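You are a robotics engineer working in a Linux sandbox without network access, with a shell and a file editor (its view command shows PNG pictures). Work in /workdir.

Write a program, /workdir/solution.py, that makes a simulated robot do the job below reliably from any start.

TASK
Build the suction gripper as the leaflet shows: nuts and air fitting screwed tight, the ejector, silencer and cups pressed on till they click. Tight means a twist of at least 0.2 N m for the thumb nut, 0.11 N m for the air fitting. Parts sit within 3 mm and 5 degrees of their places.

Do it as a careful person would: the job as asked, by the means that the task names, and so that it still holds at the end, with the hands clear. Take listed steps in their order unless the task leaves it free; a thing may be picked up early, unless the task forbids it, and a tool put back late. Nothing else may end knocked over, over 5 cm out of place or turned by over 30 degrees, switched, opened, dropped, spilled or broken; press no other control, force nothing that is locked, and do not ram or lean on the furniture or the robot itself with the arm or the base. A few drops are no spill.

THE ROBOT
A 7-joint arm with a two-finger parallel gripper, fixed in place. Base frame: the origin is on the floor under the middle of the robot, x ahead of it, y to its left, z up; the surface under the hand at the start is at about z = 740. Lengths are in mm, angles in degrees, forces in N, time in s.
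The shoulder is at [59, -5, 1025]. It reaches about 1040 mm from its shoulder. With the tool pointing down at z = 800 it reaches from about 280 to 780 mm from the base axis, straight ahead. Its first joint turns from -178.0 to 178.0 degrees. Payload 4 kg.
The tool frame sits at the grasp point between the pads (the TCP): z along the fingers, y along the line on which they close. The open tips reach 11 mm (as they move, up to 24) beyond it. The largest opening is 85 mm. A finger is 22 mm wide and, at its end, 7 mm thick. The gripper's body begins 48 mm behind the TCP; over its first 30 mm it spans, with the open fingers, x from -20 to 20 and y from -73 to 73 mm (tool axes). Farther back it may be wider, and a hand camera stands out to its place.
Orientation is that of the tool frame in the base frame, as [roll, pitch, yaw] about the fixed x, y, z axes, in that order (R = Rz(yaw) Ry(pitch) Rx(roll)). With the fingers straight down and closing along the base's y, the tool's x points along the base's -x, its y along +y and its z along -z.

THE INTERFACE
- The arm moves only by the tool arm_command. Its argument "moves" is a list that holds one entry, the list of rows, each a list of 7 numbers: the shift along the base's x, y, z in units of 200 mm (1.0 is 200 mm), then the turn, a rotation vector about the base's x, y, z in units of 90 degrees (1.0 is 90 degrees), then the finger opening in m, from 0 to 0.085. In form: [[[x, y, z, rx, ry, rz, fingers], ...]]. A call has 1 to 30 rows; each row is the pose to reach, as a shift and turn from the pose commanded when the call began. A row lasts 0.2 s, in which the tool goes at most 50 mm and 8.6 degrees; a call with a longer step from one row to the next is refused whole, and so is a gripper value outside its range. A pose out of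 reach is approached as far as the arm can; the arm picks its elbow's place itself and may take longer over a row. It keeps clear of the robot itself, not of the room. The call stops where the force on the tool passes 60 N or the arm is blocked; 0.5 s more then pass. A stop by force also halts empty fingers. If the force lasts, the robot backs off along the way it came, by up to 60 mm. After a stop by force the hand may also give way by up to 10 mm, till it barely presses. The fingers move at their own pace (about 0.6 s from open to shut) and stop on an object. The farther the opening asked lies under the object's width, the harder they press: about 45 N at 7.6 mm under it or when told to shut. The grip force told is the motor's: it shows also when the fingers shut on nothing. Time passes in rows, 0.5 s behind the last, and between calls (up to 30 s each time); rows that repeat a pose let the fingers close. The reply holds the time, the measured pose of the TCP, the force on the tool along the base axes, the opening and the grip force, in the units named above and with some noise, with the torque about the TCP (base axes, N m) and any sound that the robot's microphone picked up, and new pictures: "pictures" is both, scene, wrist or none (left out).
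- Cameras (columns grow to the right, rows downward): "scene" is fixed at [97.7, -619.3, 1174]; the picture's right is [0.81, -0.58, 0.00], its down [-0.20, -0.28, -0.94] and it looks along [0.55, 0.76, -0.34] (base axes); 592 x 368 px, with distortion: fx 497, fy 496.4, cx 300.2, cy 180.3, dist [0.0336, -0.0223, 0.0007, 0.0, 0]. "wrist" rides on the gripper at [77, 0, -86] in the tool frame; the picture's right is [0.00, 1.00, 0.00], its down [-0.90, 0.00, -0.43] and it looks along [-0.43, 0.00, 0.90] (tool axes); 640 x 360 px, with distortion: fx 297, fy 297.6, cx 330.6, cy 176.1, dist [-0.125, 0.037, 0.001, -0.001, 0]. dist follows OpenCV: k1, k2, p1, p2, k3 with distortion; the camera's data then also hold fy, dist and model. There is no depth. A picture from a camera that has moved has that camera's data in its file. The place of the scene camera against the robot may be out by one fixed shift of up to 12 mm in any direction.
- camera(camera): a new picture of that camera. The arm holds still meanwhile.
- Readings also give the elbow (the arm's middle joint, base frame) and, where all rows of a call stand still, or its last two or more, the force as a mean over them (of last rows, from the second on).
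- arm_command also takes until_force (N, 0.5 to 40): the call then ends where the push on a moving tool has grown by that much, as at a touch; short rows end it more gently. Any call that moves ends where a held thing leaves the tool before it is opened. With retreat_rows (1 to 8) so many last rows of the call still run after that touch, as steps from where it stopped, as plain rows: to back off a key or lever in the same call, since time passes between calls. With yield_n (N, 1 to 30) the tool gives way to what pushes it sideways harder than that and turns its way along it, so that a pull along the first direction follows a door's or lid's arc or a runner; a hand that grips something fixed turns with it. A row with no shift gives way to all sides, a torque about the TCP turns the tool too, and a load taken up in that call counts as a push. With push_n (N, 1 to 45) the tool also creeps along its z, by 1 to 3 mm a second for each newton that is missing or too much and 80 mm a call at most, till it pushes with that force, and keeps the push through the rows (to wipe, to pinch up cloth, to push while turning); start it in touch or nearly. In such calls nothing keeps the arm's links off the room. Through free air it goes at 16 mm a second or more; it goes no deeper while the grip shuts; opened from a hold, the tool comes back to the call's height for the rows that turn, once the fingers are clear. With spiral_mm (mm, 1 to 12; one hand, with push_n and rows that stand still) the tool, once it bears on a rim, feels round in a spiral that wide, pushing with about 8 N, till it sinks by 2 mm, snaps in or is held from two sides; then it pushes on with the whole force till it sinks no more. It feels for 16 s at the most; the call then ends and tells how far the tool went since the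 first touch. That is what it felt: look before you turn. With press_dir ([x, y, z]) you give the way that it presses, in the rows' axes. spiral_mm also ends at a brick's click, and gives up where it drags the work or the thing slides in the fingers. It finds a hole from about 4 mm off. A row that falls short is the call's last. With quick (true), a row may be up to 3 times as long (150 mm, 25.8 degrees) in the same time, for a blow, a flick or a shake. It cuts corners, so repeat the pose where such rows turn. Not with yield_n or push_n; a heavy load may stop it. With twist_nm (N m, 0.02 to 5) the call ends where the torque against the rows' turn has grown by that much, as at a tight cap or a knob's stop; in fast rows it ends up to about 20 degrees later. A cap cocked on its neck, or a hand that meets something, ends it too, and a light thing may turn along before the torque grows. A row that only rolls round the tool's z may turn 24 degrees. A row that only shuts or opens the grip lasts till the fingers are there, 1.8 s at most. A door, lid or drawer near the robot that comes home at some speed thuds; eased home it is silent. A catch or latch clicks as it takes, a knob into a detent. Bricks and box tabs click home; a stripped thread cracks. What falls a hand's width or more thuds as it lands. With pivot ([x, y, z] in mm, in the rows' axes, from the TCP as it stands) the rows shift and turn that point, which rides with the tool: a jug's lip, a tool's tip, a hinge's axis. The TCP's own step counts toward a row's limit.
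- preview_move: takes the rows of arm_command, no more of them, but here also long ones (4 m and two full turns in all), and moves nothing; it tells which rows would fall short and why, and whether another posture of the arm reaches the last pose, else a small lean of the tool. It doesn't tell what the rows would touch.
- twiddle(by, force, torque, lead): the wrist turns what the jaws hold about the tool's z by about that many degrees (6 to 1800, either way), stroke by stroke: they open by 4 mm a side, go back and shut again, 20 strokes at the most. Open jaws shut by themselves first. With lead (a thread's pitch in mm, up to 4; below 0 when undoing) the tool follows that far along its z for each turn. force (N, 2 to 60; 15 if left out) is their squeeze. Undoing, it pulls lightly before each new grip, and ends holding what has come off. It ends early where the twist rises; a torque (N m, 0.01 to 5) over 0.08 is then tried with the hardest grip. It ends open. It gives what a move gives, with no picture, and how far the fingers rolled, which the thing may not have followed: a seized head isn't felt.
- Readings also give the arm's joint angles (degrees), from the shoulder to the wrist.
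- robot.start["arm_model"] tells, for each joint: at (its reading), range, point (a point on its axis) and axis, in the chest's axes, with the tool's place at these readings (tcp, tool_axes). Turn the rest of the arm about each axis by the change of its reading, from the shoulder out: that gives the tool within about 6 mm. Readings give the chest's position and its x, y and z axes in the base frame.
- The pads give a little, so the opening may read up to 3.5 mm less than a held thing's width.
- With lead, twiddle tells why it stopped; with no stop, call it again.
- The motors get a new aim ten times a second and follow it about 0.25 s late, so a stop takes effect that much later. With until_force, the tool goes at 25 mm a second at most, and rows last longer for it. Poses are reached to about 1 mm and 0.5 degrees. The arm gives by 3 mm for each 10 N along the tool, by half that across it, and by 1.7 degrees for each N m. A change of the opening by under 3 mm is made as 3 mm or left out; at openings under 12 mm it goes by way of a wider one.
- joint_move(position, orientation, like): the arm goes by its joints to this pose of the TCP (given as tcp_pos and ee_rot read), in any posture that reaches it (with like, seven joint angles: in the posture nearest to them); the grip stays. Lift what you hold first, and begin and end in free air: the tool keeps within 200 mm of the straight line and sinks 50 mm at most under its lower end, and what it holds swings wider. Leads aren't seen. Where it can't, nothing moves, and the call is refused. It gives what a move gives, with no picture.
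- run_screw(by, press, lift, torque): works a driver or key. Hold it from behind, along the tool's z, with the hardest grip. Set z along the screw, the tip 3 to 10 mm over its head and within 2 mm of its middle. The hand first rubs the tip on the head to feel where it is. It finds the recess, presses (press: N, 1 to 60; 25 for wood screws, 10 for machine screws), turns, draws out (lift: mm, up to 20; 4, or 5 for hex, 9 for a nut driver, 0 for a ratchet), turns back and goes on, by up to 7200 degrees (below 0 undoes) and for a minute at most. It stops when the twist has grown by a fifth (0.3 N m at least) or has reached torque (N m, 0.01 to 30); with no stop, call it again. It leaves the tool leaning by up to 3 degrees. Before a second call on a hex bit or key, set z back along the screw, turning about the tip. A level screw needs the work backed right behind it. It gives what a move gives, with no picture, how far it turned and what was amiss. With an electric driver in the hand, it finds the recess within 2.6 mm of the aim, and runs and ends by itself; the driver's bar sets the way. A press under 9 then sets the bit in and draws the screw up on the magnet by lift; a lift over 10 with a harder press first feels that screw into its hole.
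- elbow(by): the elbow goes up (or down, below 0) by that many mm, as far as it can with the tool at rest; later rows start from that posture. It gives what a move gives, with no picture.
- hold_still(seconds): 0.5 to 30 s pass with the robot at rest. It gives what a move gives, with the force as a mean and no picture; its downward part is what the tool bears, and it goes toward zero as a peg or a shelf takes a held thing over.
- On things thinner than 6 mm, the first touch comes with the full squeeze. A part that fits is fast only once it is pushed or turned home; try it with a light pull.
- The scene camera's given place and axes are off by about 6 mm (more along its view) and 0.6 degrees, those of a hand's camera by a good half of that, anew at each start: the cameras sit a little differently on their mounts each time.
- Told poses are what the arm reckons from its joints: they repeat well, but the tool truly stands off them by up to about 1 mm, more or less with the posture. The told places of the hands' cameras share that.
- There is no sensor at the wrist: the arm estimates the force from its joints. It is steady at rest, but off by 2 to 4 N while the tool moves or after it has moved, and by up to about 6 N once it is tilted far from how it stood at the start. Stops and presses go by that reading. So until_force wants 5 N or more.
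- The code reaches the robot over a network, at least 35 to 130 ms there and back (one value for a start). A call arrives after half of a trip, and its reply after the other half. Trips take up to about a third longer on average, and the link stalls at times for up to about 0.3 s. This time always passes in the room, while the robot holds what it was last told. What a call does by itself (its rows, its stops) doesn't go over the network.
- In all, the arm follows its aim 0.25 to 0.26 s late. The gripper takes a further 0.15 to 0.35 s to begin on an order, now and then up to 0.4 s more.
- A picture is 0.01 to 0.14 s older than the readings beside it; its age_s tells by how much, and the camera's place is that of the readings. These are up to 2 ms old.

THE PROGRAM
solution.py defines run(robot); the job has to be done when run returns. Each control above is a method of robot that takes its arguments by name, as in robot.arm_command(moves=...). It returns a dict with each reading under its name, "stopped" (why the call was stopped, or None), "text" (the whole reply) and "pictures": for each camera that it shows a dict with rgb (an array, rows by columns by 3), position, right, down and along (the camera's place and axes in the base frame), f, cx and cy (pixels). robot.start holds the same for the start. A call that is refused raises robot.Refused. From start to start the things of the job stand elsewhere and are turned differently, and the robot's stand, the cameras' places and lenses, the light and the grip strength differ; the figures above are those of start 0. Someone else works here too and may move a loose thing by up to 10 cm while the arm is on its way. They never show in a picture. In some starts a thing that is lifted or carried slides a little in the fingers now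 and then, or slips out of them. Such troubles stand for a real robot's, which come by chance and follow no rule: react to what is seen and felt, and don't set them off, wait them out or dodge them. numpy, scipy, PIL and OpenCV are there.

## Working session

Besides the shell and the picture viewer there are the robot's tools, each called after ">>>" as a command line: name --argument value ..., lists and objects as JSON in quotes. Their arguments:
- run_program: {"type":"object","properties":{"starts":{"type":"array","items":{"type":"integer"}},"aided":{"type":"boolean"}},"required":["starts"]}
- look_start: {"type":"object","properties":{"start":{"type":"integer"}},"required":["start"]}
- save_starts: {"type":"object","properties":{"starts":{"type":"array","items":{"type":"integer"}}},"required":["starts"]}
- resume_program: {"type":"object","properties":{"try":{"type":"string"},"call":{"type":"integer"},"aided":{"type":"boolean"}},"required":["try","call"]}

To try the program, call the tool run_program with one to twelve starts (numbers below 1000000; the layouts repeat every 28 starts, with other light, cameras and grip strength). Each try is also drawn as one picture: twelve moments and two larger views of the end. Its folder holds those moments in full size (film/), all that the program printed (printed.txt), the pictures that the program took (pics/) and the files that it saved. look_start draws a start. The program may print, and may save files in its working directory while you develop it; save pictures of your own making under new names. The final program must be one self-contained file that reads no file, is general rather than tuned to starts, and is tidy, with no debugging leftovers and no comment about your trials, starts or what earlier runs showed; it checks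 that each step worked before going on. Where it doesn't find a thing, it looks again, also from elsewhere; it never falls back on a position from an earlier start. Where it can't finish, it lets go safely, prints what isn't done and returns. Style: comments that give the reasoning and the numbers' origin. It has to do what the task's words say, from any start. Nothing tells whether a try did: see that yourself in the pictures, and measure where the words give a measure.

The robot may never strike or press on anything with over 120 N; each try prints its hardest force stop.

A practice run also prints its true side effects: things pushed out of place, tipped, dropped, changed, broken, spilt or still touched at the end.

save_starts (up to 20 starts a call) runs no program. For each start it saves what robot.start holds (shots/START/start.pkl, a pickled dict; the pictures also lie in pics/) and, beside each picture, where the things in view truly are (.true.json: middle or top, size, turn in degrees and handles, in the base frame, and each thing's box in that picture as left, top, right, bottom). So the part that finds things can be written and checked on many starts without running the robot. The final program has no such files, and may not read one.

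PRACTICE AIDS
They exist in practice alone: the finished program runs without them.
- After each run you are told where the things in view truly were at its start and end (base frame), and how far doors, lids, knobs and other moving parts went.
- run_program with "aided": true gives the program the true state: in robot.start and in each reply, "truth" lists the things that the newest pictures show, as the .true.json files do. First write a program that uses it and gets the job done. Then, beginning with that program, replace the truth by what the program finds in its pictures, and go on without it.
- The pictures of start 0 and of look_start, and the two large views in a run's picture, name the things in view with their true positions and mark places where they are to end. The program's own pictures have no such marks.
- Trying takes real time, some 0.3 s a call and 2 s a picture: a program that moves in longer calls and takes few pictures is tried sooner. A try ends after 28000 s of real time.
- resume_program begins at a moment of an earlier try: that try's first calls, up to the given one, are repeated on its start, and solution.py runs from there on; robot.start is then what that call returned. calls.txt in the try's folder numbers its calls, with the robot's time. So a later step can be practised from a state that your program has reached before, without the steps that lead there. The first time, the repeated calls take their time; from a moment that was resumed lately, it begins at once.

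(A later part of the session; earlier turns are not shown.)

```bash
cd /workdir && wc -l src/* exp/* && cat build.sh dev.sh
```

```text
   92 src/10_geometry.py
  174 src/20_hand.py
  127 src/30_view.py
  149 src/40_slab.py
  250 src/50_part.py
  110 src/60_bench.py
  176 src/65_plan.py
  111 src/70_eyes.py
  125 src/80_fetch.py
  172 src/90_build.py
   60 exp/base.py
   46 exp/base2.py
  106 exp/dev.py
   27 exp/e1.py
   38 exp/e2.py
   46 exp/e3.py
   42 exp/e4.py
   24 exp/e5.py
   18 exp/x1.py
   11 exp/x2.py
 1904 total
#!/bin/sh
# build.sh [extra files]: solution.py = src/*.py + extras
cd /workdir && cat src/*.py "$@" > solution.py && python3 -m py_compile solution.py && wc -l solution.py
#!/bin/sh
# dev.sh [first last [run]]: builds solution.py with the wrapper; with run, resumes at step `first` of runs/<run>
cd /workdir && python3 - "$@" <<'P'
import os,sys,glob,pickle,zlib,base64
a=sys.argv[1:]; cfg=''
if a: cfg=f"DEV.update(first={a[0]}, last={a[1]})\n"
if len(a)>2:
    raw=open(glob.glob(f'runs/{a[2]}*/state_{a[0]}.pkl')[0],'rb').read()
    cfg+=f"import zlib,base64\nDEV['resume']=zlib.decompress(base64.b64decode('{base64.b64encode(zlib.compress(raw)).decode()}'))\n"
    print('resume at call',pickle.loads(raw)[0])
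open('solution.py','w').write(''.join(open(f).read() for f in sorted(glob.glob('src/*.py')))+open('exp/dev.py').read().replace('#CONFIG',cfg)+(open(os.environ['X']).read() if os.environ.get('X') else ''))
P
python3 -m py_compile solution.py
```

```bash
cd /workdir && cat src/10_geometry.py src/20_hand.py src/30_view.py
```

```text
from functools import cache

import cv2
import numpy as np
from scipy.spatial.transform import Rotation, Slerp

UP = np.array([0.0, 0.0, 1.0])


# ---------------------------------------------------------------- geometry

def unit(v):
    v = np.asarray(v, float)
    return v / np.maximum(np.linalg.norm(v, axis=-1, keepdims=True), 1e-12)


def norm(v):
    return np.linalg.norm(v, axis=-1)


def wrap(degrees):
    return (degrees + 180.0) % 360.0 - 180.0


def angle(a, b):
    return np.degrees(np.arccos(np.clip(np.sum(unit(a) * unit(b), -1), -1, 1)))


def turn(rotvec):
    """Rotation matrix of a rotation vector in degrees."""
    return Rotation.from_rotvec(rotvec, degrees=True).as_matrix()


def turn_vector(matrix):
    return Rotation.from_matrix(matrix).as_rotvec(degrees=True)


def yawed(degrees):
    return turn(np.multiply.outer(degrees, UP))


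def heading(degrees):
    a = np.radians(degrees)
    return np.stack([np.cos(a), np.sin(a), 0 * a], -1)


def bearing(v):
    return np.degrees(np.arctan2(v[..., 1], v[..., 0]))


def shortest_turn(a, b):
    """Rotation vector that takes direction a to direction b."""
    return unit(np.cross(a, b)) * angle(a, b)[..., None]


def basis(axis):
    """Two unit vectors across an axis."""
    helper = np.where(np.abs(axis[..., 2:3]) < 0.7, UP, [1.0, 0.0, 0.0])
    first = unit(np.cross(helper, axis))
    return first, np.cross(axis, first)


def hand_down(yaw, lean=0.0):
    """Fingers down with the camera towards `yaw`; a lean swings the fingers that way."""
    return yawed(yaw) @ turn([0.0, -lean, 0.0]) @ np.diag([1.0, -1.0, -1.0])


def lean_and_yaw(rot):
    """Splits a tool orientation into a lean (rotation vector) of an upright hand and its yaw."""
    lean = shortest_turn(-UP, rot[:, 2])
    return lean, bearing(turn(-lean) @ rot[:, 0])


class Frame:
    """A rigid pose: origin and axes in the base frame."""

    def __init__(self, origin, axes):
        self.origin, self.axes = np.array(origin, float), np.array(axes, float)

    def to_base(self, points):
        return np.asarray(points, float) @ self.axes.T + self.origin

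    def to_local(self, points):
        return (np.asarray(points, float) - self.origin) @ self.axes

    def nudged(self, step):
        """Shifted by step[:3] (mm) and turned by step[3:] (degrees), in base axes."""
        return Frame(self.origin + step[:3], turn(step[3:]) @ self.axes)

    @property
    def yaw(self):
        return bearing(self.axes[:, 0])


# ---------------------------------------------------------------- the hand and the arm

def tip_reach(opening):
    """How far the finger tips stand beyond the TCP: 11 mm open, 24 mm shut. Each pad swings
    on a 57.5 mm link whose pivot is 5.7 mm off the middle."""
    return np.sqrt(57.5 ** 2 - (opening / 2 - 5.7) ** 2) - 33.2


def hand_boxes(opening):
    """The hand as boxes (x0, x1, y0, y1, z0, z1) in the tool frame, measured in side views."""
    h, t = opening / 2, tip_reach(opening)
    knuckle = max(h + 33, 66)
    finger = [(-11, 11, h, h + 7.5, t - 38, t),                      # pad
              (-10, 10, h + 7, h + 13, t - 38, t - 12),              # its backing
              (-14, 14, h + 2, h + 21, t - 46, t - 37),              # finger joint
              (-15, 15, h + 2, h + 31, t - 58, t - 43),
              (-20, 20, h + 2, (h + 33 + knuckle) / 2, t - 76, t - 56),
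              (-20, 20, 10, knuckle + 2, -100, t - 74)]              # links
    mirrored = [(x0, x1, -y1, -y0, z0, z1) for x0, x1, y0, y1, z0, z1 in finger]
    return np.array(finger + mirrored + [
        (-20, 20, -38, 38, -100, -48),                               # palm
        (-39, 39, -39, 39, -250, -94),                               # motor
        (-50, 50, -50, 50, -360, -250),                              # wrist
        (-60, -36, -20, 20, -125, -76),                              # box opposite the camera
        (38, 102, -24, 24, -128, -88), (78, 100, -24, 24, -90, -80),  # camera and its bracket
        (36, 82, -45, 45, -178, -136)], float)                       # the arm's vision module


def box_corners(box):
    return np.array([(x, y, z) for x in box[:2] for y in box[2:4] for z in box[4:]])


def hand_points(opening, spacing=1.0):
    """Points on the faces of the hand's boxes, closest at the finger tips."""
    points = []
    for box in hand_boxes(opening):
        gap = spacing * np.interp(tip_reach(opening) - box[5], [0, 100, 250], [4, 11, 25])
        lines = [np.linspace(a, b, int((b - a) / gap) + 2) for a, b in box.reshape(3, 2)]
        block = np.stack(np.meshgrid(*lines), -1).reshape(-1, 3)
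        on_face = (block == box[::2]).any(1) | (block == box[1::2]).any(1)
        points.append(block[on_face & ((block[:, 2] > -180) | (box[5] < -180))])
    return np.vstack(points)


class Arm:
    """The robot's calls, in absolute poses."""

    def __init__(self, robot):
        self.robot = robot
        self.read(robot.start)
        self.aim = self.tool
        self.opening = min(85.0, self.width)
        model = robot.start["arm_model"]
        joints = np.array(model["point"]) + robot.start["chest position"]
        self.shoulder = np.array([joints[0, 0], joints[0, 1], joints[1, 2]])
        self.upper_arm = norm(joints[3] - joints[1])
        self.forearm = norm(joints[5] - joints[3])
        self.hand = norm(self.pos - joints[5])

    def read(self, reply):
        self.reply = reply
        self.pos = np.array(reply["tcp_pos"], float)
        self.rot = Rotation.from_euler("xyz", reply["ee_rot"], degrees=True).as_matrix()
        self.width = reply["grip_width"]
        self.force = np.array(reply.get("mean force", reply["wrist_force"]), float)
        self.stopped = reply["stopped"]

    def call(self, control, **arguments):
        self.read(getattr(self.robot, control)(**arguments))
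        self.aim = self.tool

    def posture(self, pos, rot):
        """With the elbow up: the arm's stretch (1 is straight), the wrist's bend and the last
        joint's angle. Takes arrays of poses."""
        reach = pos - self.hand * rot[..., 2] - self.shoulder
        stretch = norm(reach) / (self.upper_arm + self.forearm)
        along = unit(reach)
        span = np.minimum(stretch, 0.999)[..., None] * (self.upper_arm + self.forearm)
        run = (self.upper_arm ** 2 - self.forearm ** 2 + span ** 2) / (2 * span)
        rise = np.sqrt(np.maximum(self.upper_arm ** 2 - run ** 2, 0))
        forearm = unit((span - run) * along - rise * unit(UP - along[..., 2:] * along))
        hinge = np.cross(forearm, rot[..., 2])
        side = np.where(np.sum(hinge * np.cross(UP, along), -1) < 0, -1.0, 1.0)
        hinge = hinge * side[..., None]
        roll = np.arctan2(np.sum(hinge * rot[..., 0], -1), -np.sum(hinge * rot[..., 1], -1))
        return stretch, side * angle(forearm, rot[..., 2]), np.degrees(roll)

    def reaches(self, pos, rot):
        """Whether poses lie well inside the ranges of the elbow and the two last joints."""
        stretch, bend, roll = self.posture(pos, rot)
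        return (stretch < 0.988) & (stretch > 0.345) & (bend > 12) & (bend < 112) & (np.abs(roll) < 158)

    def follow(self, poses, rest=1, picture=False, **options):
        """Runs through the poses, one row each, and rests for some rows on the last one.
        Returns False where the robot stopped on the way."""
        poses = poses + [poses[-1]] * rest
        while poses:
            aim, rows = self.aim, []
            while poses and len(rows) < 30 and norm(turn_vector(poses[0][1] @ aim.axes.T)) < 165:
                last = Frame(*poses.pop(0))
                rows.append([*(last.origin - aim.origin) / 200, *turn_vector(last.axes @ aim.axes.T) / 90,
                             self.opening / 1000])
            self.call("arm_command", moves=[np.array(rows).tolist()],
                      pictures="wrist" if picture and not poses else "none", **options)
            if self.stopped:
                if "on the row's line" in self.stopped:
                    way = unit(last.origin - aim.origin)
                    self.keep_aim(Frame(aim.origin + way * (way @ (self.pos - aim.origin)), last.axes))
                return False
            self.keep_aim(last)
        return True

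    def keep_aim(self, aim):
        """Rows count from the commanded pose, round which the tool scatters by 0.4 mm. Answering
        that scatter in full would double it, so only a quarter of each miss is taken over."""
        miss = np.concatenate([self.pos - aim.origin, turn_vector(self.rot @ aim.axes.T)])
        if norm(miss) < 2.5:
            self.aim = aim.nudged(miss / 4)

    def line(self, pos, rot=None, step=45.0, **options):
        """A straight move in rows of at most `step` mm and 8 degrees."""
        aim = self.aim
        shift = np.asarray(pos, float) - aim.origin
        twist = np.zeros(3) if rot is None else turn_vector(rot @ aim.axes.T)
        count = max(1, int(np.ceil(max(norm(shift) / step, norm(twist) / 8))))
        return self.follow([(aim.origin + shift * k / count, turn(twist * k / count) @ aim.axes)
                            for k in range(1, count + 1)], **options)

    def shift(self, by, **options):
        return self.line(self.aim.origin + by, **options)

    def route(self, end_pos, end_rot):
        """The level stretch of a way to a pose. It swings round the shoulder, so that the wrist
        never comes nearer than at the ends, and the hand turns the way that keeps the last joint
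        inside its range."""
        ends = []
        for pos, rot in ((self.pos, self.rot), (end_pos, end_rot)):
            side = bearing(pos - self.shoulder)
            lean, yaw = lean_and_yaw(yawed(-side) @ rot)
            ends.append(np.array([side, norm((pos - self.shoulder)[:2]), pos[2], *lean, yaw]))
        roll = self.reply["joint angles"][6]
        roll += wrap(self.posture(self.pos, self.rot)[2] - roll)
        wanted = self.posture(end_pos, end_rot)[2] - roll
        ends[1][6] = ends[0][6] + wanted + wrap(ends[1][6] - ends[0][6] - wanted)
        side, radius, height, *lean, yaw = np.linspace(*ends, 25).T
        pos = self.shoulder * [1, 1, 0] + radius[:, None] * heading(side) + height[:, None] * UP
        return pos, yawed(side) @ turn(np.column_stack(lean)) @ hand_down(yaw)

    def within_reach(self, pos, rot):
        """Poses drawn towards the shoulder or away from it as far as the elbow needs."""
        reach = pos - self.hand * rot[..., 2] - self.shoulder
        nearest, farthest = np.sqrt(np.maximum(
            (np.array([[0.345], [0.988]]) * (self.upper_arm + self.forearm)) ** 2 - reach[:, 2] ** 2, 0))
        level = reach * [1, 1, 0]
        return pos + unit(level) * (np.clip(norm(level), nearest, farthest) - norm(level))[:, None]

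    def along(self, pos, rot, **options):
        """Runs along a line of poses in rows that are as long as allowed (50 mm, 8.6 degrees)."""
        pos, rot = np.vstack([self.aim.origin, pos]), Rotation.from_matrix([self.aim.axes, *rot])
        rows = np.maximum(norm(np.diff(pos, axis=0)) / 42, np.degrees((rot[1:] * rot[:-1].inv()).magnitude()) / 8)
        time = np.concatenate([[0], np.cumsum(rows + 1e-6)])
        ticks = np.linspace(0, time[-1], int(time[-1]) + 2)[1:]
        places = np.column_stack([np.interp(ticks, time, p) for p in pos.T])
        return self.follow(list(zip(places, Slerp(time, rot)(ticks).as_matrix())), **options)

    def set_fingers(self, opening, **options):
        self.opening = opening
        return self.shift(0, rest=0, **options)

    @property
    def tool(self):
        return Frame(self.pos, self.rot)


# ---------------------------------------------------------------- pictures

class Camera:
    """The hand camera: its lens, its mount (a Frame in tool axes, which the calibration corrects)
    and the colour that it gives to the grey board."""

    def __init__(self, picture, tool):
        self.focal = np.array([picture["f"], picture.get("fy", picture["f"])], np.float32)
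        self.middle = np.array([picture["cx"], picture["cy"]], np.float32)
        self.dist = [float(k) for k in picture.get("dist", np.zeros(5))]
        axes = Rotation.from_matrix(np.column_stack([picture["right"], picture["down"], picture["along"]]))
        self.mount = Frame(tool.to_local(picture["position"]), tool.axes.T @ axes.as_matrix())
        self.neutral = np.ones(3, np.float32)

    def pixels(self, local):
        depth = np.maximum(local[..., 2], 1.0)
        x, y = local[..., 0] / depth, local[..., 1] / depth
        k1, k2, p1, p2, k3 = self.dist
        r2 = np.minimum(x * x + y * y, 3.0)     # the polynomial is only good inside the picture
        gain = 1 + r2 * (k1 + r2 * (k2 + r2 * k3))
        return np.stack([x * gain + 2 * p1 * x * y + p2 * (r2 + 2 * x * x),
                         y * gain + 2 * p2 * x * y + p1 * (r2 + 2 * y * y)], -1) * self.focal + self.middle

    def rays(self, pixels):
        matrix = np.array([[self.focal[0], 0, self.middle[0]], [0, self.focal[1], self.middle[1]], [0, 0, 1]])
        flat = cv2.undistortPoints(np.asarray(pixels, float).reshape(-1, 1, 2), matrix, np.array(self.dist))[:, 0]
        return unit(np.column_stack([flat, np.ones(len(flat))]))


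class View:
    """A picture of the hand camera. Its pose is the tool's pose times the mount: the told place
    of the camera is up to 10 mm out."""

    def __init__(self, camera, rgb, tool, opening):
        self.camera, self.rgb, self.tool, self.opening = camera, np.ascontiguousarray(rgb), tool, opening
        self.grey = self.rgb.astype(np.float32).mean(-1)
        self.refresh()

    def refresh(self):
        """Takes up a new calibration."""
        mount = self.camera.mount
        self.eye = Frame(self.tool.to_base(mount.origin), self.tool.axes @ mount.axes)
        self.known_maps = {}
        self.free = np.ones(self.grey.shape, np.uint8)
        fingers = [self.tool.to_base(box_corners(box)) for box in hand_boxes(self.opening)[:12]]
        self.free = cv2.erode(self.without(fingers), np.ones((7, 7), np.uint8))

    def project(self, points):
        return self.camera.pixels(self.eye.to_local(points))

    def without(self, covers):
        """The mask of the pixels that neither the fingers nor these convex bodies cover."""
        mask = self.free.copy()
        for corners in covers:
            cv2.fillConvexPoly(mask, cv2.convexHull(np.round(self.project(corners)).astype(np.int32)), 0)
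        return mask

    def sees(self, points):
        """Whether points lie in the picture and off the fingers."""
        return sample(self.free, self.project(points), cv2.INTER_NEAREST) > 0

    def at(self, image, points):
        """An image's values where points show; NaN for those out of sight."""
        return np.where(self.sees(points), sample(image, self.project(points)), np.nan)

    def colour(self, name):
        """How surely each pixel has a colour, from 0 to 1. With the grey board as neutral, warmth
        is log(red / blue) and green is the log of green over the other two. The cups have a warmth
        of -1.2; the bench a green of 0.17, the ejector 0.55. The warm things differ in green over
        warmth: brass 0.3, bronze 0.16, orange cloth 0, the fitting's red ring -0.28."""
        smooth = cv2.GaussianBlur(self.rgb.astype(np.float32), (0, 0), 0.6)
        r, g, b = cv2.split(np.log((smooth + 8) / self.camera.neutral))
        warmth, green = r - b, g - (r + b) / 2
        if name == "blue":
            return ramp(-warmth, 0.15, 0.95)
        if name == "green":
            return ramp(green, 0.2, 0.45) * ramp(warmth, 0.3, 0.1)
        if name == "bench":
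            return ramp(green, 0.04, 0.13) * ramp(green, 0.42, 0.32) * ramp(np.abs(warmth), 0.45, 0.3)
        if name == "white":
            around = cv2.medianBlur(cv2.resize(self.grey, None, fx=0.25, fy=0.25).astype(np.uint8), 31)
            bright = (self.grey + 8) / (cv2.resize(around, self.grey.shape[::-1]).astype(np.float32) + 8)
            return ramp(bright, 1.0, 1.45) * ramp(np.hypot(warmth - 0.1, 3 * green), 0.5, 0.25)
        warm = ramp(warmth, 0.2, 0.95)
        weight = warm * warm * warm
        hue = cv2.blur(green * weight, (5, 5)) / (cv2.blur(warmth * weight, (5, 5)) + 1e-3)
        return warm * {"gold": ramp(hue, 0.19, 0.25),
                       "bronze": ramp(hue, 0.05, 0.11) * ramp(hue, 0.28, 0.22),
                       "red": ramp(hue, -0.08, -0.17)}[name]

    def maps(self, name):
        """What the contours of a part are matched with: its colour, the brightness in steps of
        30 %, the bench's colour, and the mask of the pixels in sight."""
        if name not in self.known_maps:
            shade = np.log(cv2.GaussianBlur(self.grey, (0, 0), 0.6) + 15) / 0.3
            self.known_maps = {name: cv2.merge([self.colour(name), shade, self.colour("bench"),
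                                                self.free.astype(np.float32)])}
        return self.known_maps[name]


def ramp(values, zero, one):
    return np.clip((values - zero) / (one - zero), 0, 1)


def sample(image, pixels, mode=cv2.INTER_LINEAR):
    """An image's values at pixels of any shape; 0 outside."""
    flat = np.asarray(pixels, np.float32).reshape(-1, 2)
    padded = np.concatenate([flat, np.zeros((-len(flat) % 1024 + 1024, 2), np.float32)])
    values = cv2.remap(image, padded.reshape(-1, 1024, 2), None, mode)
    return values.reshape(len(padded), -1)[:len(flat)].reshape(pixels.shape[:-1] + image.shape[2:])


def mean_of_seen(values):
    """The mean along the first axis without the NaNs; 0 where there is nothing else."""
    return np.nansum(values, 0) / np.maximum(np.sum(~np.isnan(values), 0), 1)


def level_grid(centre, half, cell, height):
    """Points of a level grid; the first index runs along x, the second along y."""
    x, y = (np.arange(-(h // cell), h // cell + 1) * cell + c for c, h in zip(centre, half))
    return np.stack([*np.meshgrid(x, y, indexing="ij"), np.full((len(x), len(y)), float(height))], -1)


def disc(radius):
    return (norm(level_grid((0, 0), (radius, radius), 1, 0)) <= radius + 0.3).astype(np.uint8)
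```

```bash
cd /workdir && cat src/40_slab.py src/50_part.py
```

```text
# ---------------------------------------------------------------- the board, the manifold, the plate

# Sizes here and below were measured in close-up pictures. Places on the manifold count from the
# middle of its top face, with x along its long side and y towards the ports.
BORES = [(-32, 4.5), (32, 4.5), (-32, -47.5), (32, -47.5)]
STUDS = [(-78, -21.5), (78, -21.5)]
VAC_PORT, AIR_PORT = (-40, 41.5), (40, 41.5)
PLATE_PLACE = (0, -21.5)


def brightness(view):
    return view.grey


def off_bench(view):
    return 100 - 60 * view.colour("bench")


class Slab:
    """A block that is known by its top face: an outline and discs (x, y, z, radius, shade).
    `contrast` says how much brighter the face is than what lies round it, a disc's shade how much
    brighter the disc is than the face. `blocks` are the boxes that stand on the face."""

    def __init__(self, half, thickness, contrast, discs=(), blocks=(), image=brightness):
        self.half, self.contrast, self.discs, self.image = np.array(half), contrast, discs, image
        self.boxes = np.array([(-half[0], half[0], -half[1], half[1], -thickness, 0), *blocks], float)
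        self.frame = None
        points, outward, sign = [], [], []
        for k in (0, 1):
            for side in (-1, 1):
                for along in np.arange(3 - half[1 - k], half[1 - k] - 2, 4.0):
                    points.append([*np.roll([side * half[k], along], k), 0])
                    outward.append(side * np.eye(3)[k])
                    sign.append(-1 if contrast > 0 else 0)   # a dark block's sides are darker still
        for x, y, z, radius, shade in discs:
            for way in heading(np.arange(0, 360, 15)):
                points.append([x, y, z] + radius * way)
                outward.append(way)
                sign.append(-np.sign(shade))
        self.points, self.outward, self.sign = np.array(points), np.array(outward), np.array(sign)

    def at(self, place, height=0.0):
        return self.frame.to_base([*place, height])

    def bodies(self):
        return [self.frame.to_base(box_corners(box)) for box in self.boxes]

    def search(self, views, centre, half, height):
        """Coarse place and yaw: correlates the face's pattern with the views laid on its level."""
        cell = self.half.max() / 48
        grid = level_grid(centre, half, cell, height)
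        plans = [np.log(view.at(self.image(view), grid) + 10) for view in views]
        plan = mean_of_seen([plan - mean_of_seen(plan.ravel()) for plan in plans]).astype(np.float32)
        patch, best = level_grid((0, 0), (64 * cell, 64 * cell), cell, 0), -np.inf
        for yaw in range(0, 360, 4):
            local = (patch @ yawed(yaw))[..., :2]
            off = (np.abs(local) - self.half).max(-1) / cell
            pattern = self.contrast * balanced((off < 0) & (off > -5), (off > 0) & (off < 5))
            for x, y, _, radius, shade in self.discs:
                off = norm(local - [x, y]) - radius
                pattern += 2 * shade / len(self.discs) * balanced(off < 0, (off > 0) & (off < 6))
            score = cv2.filter2D(plan, -1, pattern.astype(np.float32), borderType=cv2.BORDER_CONSTANT)
            if score.max() > best:
                best = score.max()
                self.frame = Frame(grid.reshape(-1, 3)[score.argmax()], yawed(yaw))

    def edges(self, view, image, visible, reach):
        """The contour points for which the view has an edge within `reach` mm: the points, the
        edges' pixels and normals, and how many points were in sight."""
        points, outward = self.frame.to_base(self.points), self.outward @ self.frame.axes.T
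        pixels = view.project(points)
        tangents = unit(view.project(points + np.cross(self.frame.axes[:, 2], outward)) - pixels)
        normals = tangents[:, ::-1] * [1, -1]
        normals *= np.sign(np.sum(normals * (view.project(points + outward) - pixels), -1))[:, None]
        span = max(2.5, reach * view.camera.focal[0] / norm(self.frame.origin - view.eye.origin))
        steps = np.arange(-span - 1, span + 1.01, 0.5)
        probes = pixels[:, None] + normals[:, None] * steps[:, None]
        shade = np.mean([sample(image, probes + k * tangents[:, None]) for k in (-1.2, 0, 1.2)], 0)
        slope = shade[:, 2:] - shade[:, :-2]
        slope = np.where(self.sign[:, None] == 0, np.abs(slope), slope * self.sign[:, None])
        rows, peak = np.arange(len(points)), np.argmax(slope * (1 - 0.5 * (steps[1:-1] / span) ** 2), 1)
        inner = np.clip(peak, 1, slope.shape[1] - 2)
        before, top, after = (slope[rows, inner + k] for k in (-1, 0, 1))
        between = np.clip(0.25 * (after - before) / np.maximum(2 * top - before - after, 1e-6), -0.5, 0.5)
        pixels = pixels + normals * (steps[inner + 1] + between)[:, None]
        seen = (sample(visible, probes, cv2.INTER_NEAREST) > 0).all(1)
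        found = seen & (peak == inner) & (top > 1.5 + 0.03 * shade[rows, inner + 1])
        return self.points[found], pixels[found], normals[found], seen.sum()

    def fit(self, views, doubt, reaches=(5, 2.5, 1.2), covers=(), mount_doubt=()):
        """Lays the contour onto the views' edges. `doubt` says how far the frame may be off (three
        shifts in mm, three turns in degrees); with `mount_doubt` the camera's mount is corrected
        as well. Returns the share of the visible contour that lies on an edge."""
        camera = views[0].camera
        first_frame, first_mount = self.frame, camera.mount
        images = [(view, self.image(view), view.without(covers)) for view in views]
        doubt = np.array([*doubt, *mount_doubt], float)
        step = np.zeros(len(doubt))

        def misses(step):
            frame = first_frame.nudged(step[:6])
            mount = first_mount.nudged(step[6:]) if mount_doubt else first_mount
            return np.concatenate([
                np.sum((camera.pixels(mount.to_local(view.tool.to_local(frame.to_base(points)))) - pixels) * normals, -1)
                for view, (points, pixels, normals, _) in zip(views, edges)])

        for reach in reaches:
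            edges = [self.edges(*image, reach) for image in images]
            step = robust_solve(misses, step, doubt, tolerance=0.4 * reach)
            self.frame = first_frame.nudged(step[:6])
            if mount_doubt:
                camera.mount = first_mount.nudged(step[6:])
                for view in views:
                    view.refresh()
        return np.sum(np.abs(misses(step)) < 1) / (20 + sum(edge[3] for edge in edges))


def balanced(plus, minus):
    """A pattern that measures the mean over one area less that over another."""
    return plus / plus.sum() - minus / minus.sum()


def robust_solve(misses, step, doubt, tolerance):
    """Gauss-Newton steps that give little weight to misses beyond the tolerance."""
    for _ in range(4):
        miss = misses(step)
        slopes = np.column_stack([(misses(step + e) - miss) / 0.01 for e in 0.01 * np.eye(len(step))])
        weighted = slopes.T / (1 + (miss / tolerance) ** 2) / 4    # neighbours' errors go together
        step = step - np.linalg.solve(weighted @ slopes + np.diag(doubt ** -2), weighted @ miss + step / doubt ** 2)
    return step


def new_board():
    """The kit board with its two racks and the plate's rails; its x points away from the robot."""
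    return Slab((165, 310), 10, 1.0, image=off_bench, blocks=[
        (-136, 136, 132, 164, 0, 8), (22, 136, -228, -194, 0, 8), (-151, -81, 51, 60, 0, 8), (-151, -81, -60, -51, 0, 8)])


def new_manifold():
    holes = [(*place, 0, 9, -1) for place in BORES] + [(*VAC_PORT, 0, 10, -1), (*AIR_PORT, 0, 7.7, -1)]
    return Slab((95, 63.1), 38, -0.5, holes + [(*place, 3.5, 10.8, 2) for place in STUDS],
                [(x - 4, x + 4, y - 4, y + 4, 0, 19) for x, y in STUDS])


def new_plate():
    holes = [(x, y - PLATE_PLACE[1], -0.8, 7.2, -1) for x, y in BORES] + [(x, 0, -0.8, 4.7, -1) for x, _ in STUDS]
    return Slab((92, 38), 6, 1.0, holes, [(-15, 15, -6, 6, 0, 18)])


# ---------------------------------------------------------------- the small parts

# How a contour shows in a picture.
BY_COLOUR, BY_CONTRAST, DARK_INSIDE = 0, 1, 2


class Kind:
    """A turned part. `profile` lists (height, radius) from the end that goes down; `coloured` is
    the range of heights that has the colour, the rest being steel; `holes` are (height, radius)."""

    def __init__(self, name, colour, spot, profile, grips, coloured=(-1, 99), holes=(), either_end=False,
                 may_drop=0.0, give=0.5, squash=0.0):
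        self.name, self.colour, self.spot, self.either_end = name, colour, spot, either_end
        self.grips, self.may_drop, self.give, self.squash = grips, may_drop, give, squash
        heights, self.radii = np.array(profile, float).T
        self.length, self.radius = heights[-1], self.radii.max()
        self.heights = heights + 1e-3 * np.arange(len(heights))
        self.coloured, self.holes = coloured, holes
        self.mark = (max(coloured[0], 0) + min(coloured[1], self.length)) / 2
        self.contours = None

    def radius_at(self, height):
        return np.interp(height, self.heights, self.radii, left=0, right=0)

    def first_hit(self, points, eye):
        """For rays from the eye through the points: whether they meet the part, how far beyond
        the points, and whether that spot is coloured."""
        beyond = np.arange(-self.length - self.radius, self.length + self.radius, 0.5)
        path = points[:, None] + unit(points - eye)[:, None] * beyond[:, None]
        inside = np.hypot(path[..., 0], path[..., 1]) < self.radius_at(path[..., 2])
        first, hit = inside.argmax(1), inside.any(1)
        height = path[np.arange(len(points)), first, 2]
        return hit, np.where(hit, beyond[first], np.inf), hit & (height > self.coloured[0]) & (height < self.coloured[1])

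    def contour(self, slant):
        """72 points of the contours seen from 190 mm at `slant` degrees off the axis (towards +y):
        place, outward normal, how the contour shows, and the length that each point stands for."""
        eye = np.array([0, 190 * np.sin(np.radians(slant)), 190 * np.cos(np.radians(slant)) + self.length / 2])
        points, tangents, holes = [], [], []
        for index, (height, radius) in enumerate([*zip(self.heights, self.radii), *self.holes]):
            for way in heading(np.linspace(0, 360, int(4.2 * radius), endpoint=False)):
                points.append(radius * way + height * UP)
                tangents.append(np.cross(way, UP))
                holes.append(index >= len(self.heights))
        for side in (-1, 1):
            for height in np.arange(0.75, self.length, 1.5):
                points.append([side * self.radius_at(height), 0, height])
                tangents.append([side * (self.radius_at(height + 0.2) - self.radius_at(height - 0.2)), 0, 0.4])
                holes.append(False)
        points, holes = np.array(points), np.array(holes)
        normals = np.cross(unit(tangents), unit(points - eye))
        lengths = 1.5 * norm(normals)
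        normals = unit(normals)
        normals[holes] *= np.sign(np.sum(normals * points * [1, 1, 0], -1))[holes, None]
        hit_in, depth_in, colour_in = self.first_hit(points - 0.4 * normals, eye)
        hit_out, depth_out, colour_out = self.first_hit(points + 0.4 * normals, eye)
        normals[~holes & np.where(colour_in != colour_out, colour_out, hit_out & ~hit_in)] *= -1
        outer = (hit_in != hit_out) | (colour_in != colour_out)
        in_front = np.minimum(depth_in, depth_out) > -1.5
        corner = in_front & hit_in & hit_out & (np.abs(points[:, 1]) > 0.01) & (np.minimum(depth_in, depth_out) < 1.5)
        shows = np.where(holes, DARK_INSIDE, np.where(colour_in != colour_out, BY_COLOUR, BY_CONTRAST))
        lengths *= np.where(holes, 2.0 * corner, np.where(outer, 1.0, 0.4 * corner))
        picks = np.searchsorted(np.cumsum(lengths), (np.arange(72) + 0.5) / 72 * lengths.sum())
        return points[picks] - self.length / 2 * UP, normals[picks], shows[picks], lengths.sum() / 72

    def evidence(self, view, centres, axes, width):
        """How well a view bears out each of many poses, probing `width` mm to both sides of the
        contours: the sum over the contour's length, and the length that was in sight."""
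        if self.contours is None:
            self.contours = [np.array(c, np.float32) for c in zip(*map(self.contour, range(0, 181, 10)))]
        centres, axes = view.eye.to_local(centres), axes @ view.eye.axes
        across = unit(np.cross(axes, centres) + 1e-6)
        frames = np.stack([across, np.cross(axes, across), axes], 1).astype(np.float32)
        points, normals, shows, length = (c[np.round(angle(axes, -centres) / 10).astype(int)] for c in self.contours)
        points, normals = points @ frames + centres[:, None].astype(np.float32), width * normals @ frames
        maps = view.maps(self.colour)
        inner, outer = (sample(maps, view.camera.pixels(points + side * normals)) for side in (-1, 1))
        colour, shade, bench = np.moveaxis(inner - outer, -1, 0)[:3]
        contrast = np.hypot(shade, bench)
        value = np.where(shows == BY_COLOUR, colour, np.where(shows == DARK_INSIDE, np.tanh(-shade / 2), np.tanh(contrast) - 0.3 * inner[..., 2]))
        seen = inner[..., 3] * outer[..., 3]
        return length * np.sum(seen * (value - 0.2), 1), length * seen.sum(1)


FILTER = Kind("filter", "bronze", 5.5, [(0, 8), (14, 8)], grips=(6, 8), either_end=True, may_drop=6)
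STEM = Kind("stem", "gold", 3, [(0, 8.5), (9, 8.5), (9, 11.8), (12, 11.8), (12, 6.2), (47, 6.2), (49, 4), (58, 4)],
            grips=(24, 32), coloured=(49, 99))
NUT = Kind("thumb nut", "gold", 9, [(0, 13.5), (14, 13.5)], grips=(5.5, 7), holes=[(0, 4), (14, 4)],
           either_end=True, may_drop=6)
FITTING = Kind("air fitting", "red", 4, [(0, 6), (7, 6), (7, 10.7), (28, 10.7), (28, 9), (32, 9)], grips=(18,),
               coloured=(28.2, 99))
EJECTOR = Kind("ejector", "green", 11, [(0, 9), (22, 9), (22, 10.8), (47, 10.8), (47, 6), (55, 6)], grips=(34,))
SILENCER = Kind("silencer", "white", 9, [(0, 11.5), (27, 11.5), (30, 9)], grips=(12, 17), holes=[(0, 6.5)], may_drop=1)
CUP = Kind("cup", "blue", 11, [(0, 8.8), (9, 8.8), (11.5, 13.3), (14.5, 13.3), (16.7, 10), (19, 14.4), (22, 14.4),
                               (24, 10.5), (30, 16)], grips=(12, 17), give=3.0, squash=14.0)
KINDS = [CUP, EJECTOR, NUT, FILTER, FITTING, STEM, SILENCER]


class Part:
    """A part's middle and its axis, which points to the end that is to go up."""

    def __init__(self, kind, centre, axis, score=0.0):
        self.kind, self.centre, self.axis, self.score = kind, np.array(centre, float), unit(axis), score

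    @property
    def stands(self):
        return self.axis[2] > 0.99999

    def to_base(self, frame):
        return Part(self.kind, frame.to_base(self.centre), frame.axes @ self.axis, self.score)

    def to_local(self, frame):
        return Part(self.kind, frame.to_local(self.centre), self.axis @ frame.axes, self.score)

    def at(self, height):
        return self.centre + np.multiply.outer(height - self.kind.length / 2, self.axis)

    def distance(self, points):
        """How far points lie outside the cylinder that wraps the part."""
        along = np.clip((points - self.centre) @ self.axis, -self.kind.length / 2, self.kind.length / 2)
        off = points - self.centre - np.multiply.outer(along, self.axis)
        beyond = off @ self.axis
        across = np.sqrt(np.maximum(np.sum(off ** 2, -1) - beyond ** 2, 0))
        return np.hypot(beyond, np.maximum(across - self.kind.radius_at(np.clip(along + self.kind.length / 2, 0.01, self.kind.length - 0.01)), 0))

    def surface(self, spacing=2.0):
        heights = np.union1d(np.arange(0, self.kind.length, spacing), self.kind.heights)
        first, second = basis(self.axis)
        ring = heading(np.arange(0, 360, 5 * spacing)) @ np.array([first, second, self.axis])
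        return (self.at(heights)[:, None] + self.kind.radius_at(heights)[:, None, None] * ring).reshape(-1, 3)


class Fitter:
    """Fits one kind of part to some views. With a `ground` (a Relief), the part has to rest on it."""

    # Stages of the search: (probe width, scatter) in mm.
    COARSE = [(4, 3), (3.5, 2.5), (3, 2), (2.5, 1.5), (2, 1.5), (2, 1), (1.5, 1), (1.5, 0.8), (1, 0.7)]
    FINE = [(1.2, 0.8), (1, 0.6), (1, 0.5), (0.8, 0.4), (0.8, 0.4), (0.8, 0.3), (0.8, 0.25), (0.8, 0.2)]

    def __init__(self, kind, views, ground=None):
        self.kind, self.views, self.ground = kind, views, ground

    def rims(self, centres, axes):
        """Points on the part's rims, among them the lowest of each."""
        level = unit(np.cross(axes, UP + 1e-6))
        ring = heading(np.arange(0, 360, 45)) @ np.stack([level, np.cross(axes, level), axes], 1)
        middles = centres[:, None] + (self.kind.heights - self.kind.length / 2)[:, None] * axes[:, None]
        return (middles[:, :, None] + self.kind.radii[:, None, None] * ring[:, None]).reshape(len(centres), -1, 3)

    def misfit(self, centres, axes):
        """How far poses sink into the ground or float over it. Its steps are known to 2 mm."""
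        if self.ground is None:
            return np.zeros(len(centres))
        rims = self.rims(centres, axes)
        return np.maximum(self.ground.rise(rims, -2), 0) + np.maximum(-self.ground.rise(rims, 3), 0)

    def scores(self, centres, axes, width):
        total, length = np.sum([self.kind.evidence(view, centres, axes, width) for view in self.views], 0)
        return total - 0.03 * length * np.minimum(self.misfit(centres, axes), 10)

    def climb(self, centres, axes, stages, shifts=np.eye(3), swings=np.eye(3)):
        """Improves several poses side by side. At each stage it scatters trial poses round each one,
        along the given directions of shift and swing, and moves it to the mean of the best."""
        chance = np.random.default_rng(0)
        lever = np.hypot(self.kind.length / 2.5, self.kind.radius / 2)
        for width, scatter in stages:
            steps = chance.normal(0, scatter, (2, 20, 3))
            steps = np.hstack([steps, -steps])
            trial_centres = centres[:, None] + steps[0] @ shifts
            trial_axes = unit(axes[:, None] + steps[1] @ swings / lever)
            value = self.scores(trial_centres.reshape(-1, 3), trial_axes.reshape(-1, 3), width)
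            best = np.argsort(-value.reshape(len(centres), -1))[:, :6, None]
            centres = np.take_along_axis(trial_centres, best, 1).mean(1)
            axes = unit(np.take_along_axis(trial_axes, best, 1).mean(1))
        return centres, axes

    def best(self, centres, axes):
        """The best of some poses as a Part. Its score is the evidence per length of contour."""
        value = self.scores(centres, axes, 1.0)
        centre, axis = centres[value.argmax()], axes[value.argmax()]
        length = sum(self.kind.evidence(view, centre[None], axis[None], 1.0)[1][0] for view in self.views)
        return Part(self.kind, centre, -axis if self.kind.either_end and axis[2] < 0 else axis, value.max() / (length + 20))

    def from_spot(self, spot):
        """Fits a part, lying any way, whose coloured stretch was seen near `spot`."""
        kind, index = self.kind, np.arange(400)
        rise = 1 - index / 399 * (1 if kind.either_end else 2)
        axes = heading(137.508 * index) * np.sqrt(1 - rise ** 2)[:, None] + rise[:, None] * UP   # an even spiral
        centres = spot - (kind.mark - kind.length / 2) * axes
        sight = sum(unit(view.eye.origin - spot) for view in self.views)
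        for _ in range(2):     # a spot is least sure along the line of sight
            centres = centres + self.ground.rise(self.rims(centres, axes), 0)[:, None] * sight / sight[2]
        value = self.scores(centres, axes, 3.0)
        seeds = []
        for _ in range(7):
            seeds.append(value.argmax())
            value[angle(axes, axes[seeds[-1]]) < 25] = -np.inf
        part = self.best(*self.climb(centres[seeds], axes[seeds], self.COARSE))
        # Ends that look alike are told apart only in the fine fit, so it tries both ways round.
        part = self.best(*self.climb(np.array([part.centre] * 2), np.array([part.axis, -part.axis]), self.FINE))
        # A small tilt cannot last: the lowest thing to lean on tips a nut by 15 degrees.
        standing = self.standing(part.at(kind.mark))
        if norm(standing.at(kind.mark) - part.at(kind.mark)) < kind.radius + 4 and (
                angle(part.axis, UP) < 10 or standing.score > 0.85 * part.score):
            return standing
        return part

    def slid(self, part, shifts):
        """Fits a known part anew, letting it shift along the given directions only."""
        return self.best(*self.climb(part.centre[None], part.axis[None], self.COARSE[-4:] + self.FINE, shifts, np.zeros((3, 3))))

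    def standing(self, place):
        """Fits a part that stands on its lower end near a place."""
        foot = self.ground.with_margin(2)[self.ground.cells(place)]
        centre = np.array([[*place[:2], foot + self.kind.length / 2]])
        return self.best(*self.climb(centre, UP[None], self.COARSE[1::2] + self.FINE + self.FINE[-2:], np.diag([1, 1, 0]), np.zeros((3, 3))))


def colour_spots(kind, views, lowest, highest):
    """Places in space where the views agree on a spot of a kind's colour and size, best first."""
    images, lines = [], []
    for view in views:
        size = kind.spot * view.camera.focal[0] / (view.eye.origin[2] - lowest - 20)
        colour = view.maps(kind.colour)[..., 0] * view.free
        image = blurred(colour, size) - blurred(colour, 2 * size)
        images.append(image)
        rows, columns = np.nonzero((image > 0.07) & (image == cv2.dilate(image, np.ones((9, 9), np.uint8))))
        if len(rows):
            rays = view.camera.rays(np.column_stack([columns, rows])) @ view.eye.axes.T
            rays = rays[rays[:, 2] < -0.4]
            lengths = (np.arange(lowest, highest, 1.5) - view.eye.origin[2]) / rays[:, 2:]
            lines.append(view.eye.origin + rays[:, None] * lengths[..., None])
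    if not lines:
        return []
    lines = np.vstack(lines)
    values = np.array([view.at(np.minimum(image, 0.3), lines) for view, image in zip(views, images)])
    second = np.sort(np.nan_to_num(values), 0)[-2]            # it takes two views to fix a place
    agreement = mean_of_seen(values) + second
    rows, best = np.arange(len(lines)), agreement.argmax(1)
    return [lines[row, best[row]] for row in np.argsort(-agreement[rows, best]) if second[row, best[row]] > 0.06]


def blurred(image, size):
    """Nearly a Gaussian blur, at a cost that does not grow with its size."""
    width = 2 * int(size) + 1
    for _ in range(3):
        image = cv2.blur(image, (width, width))
    return image
```

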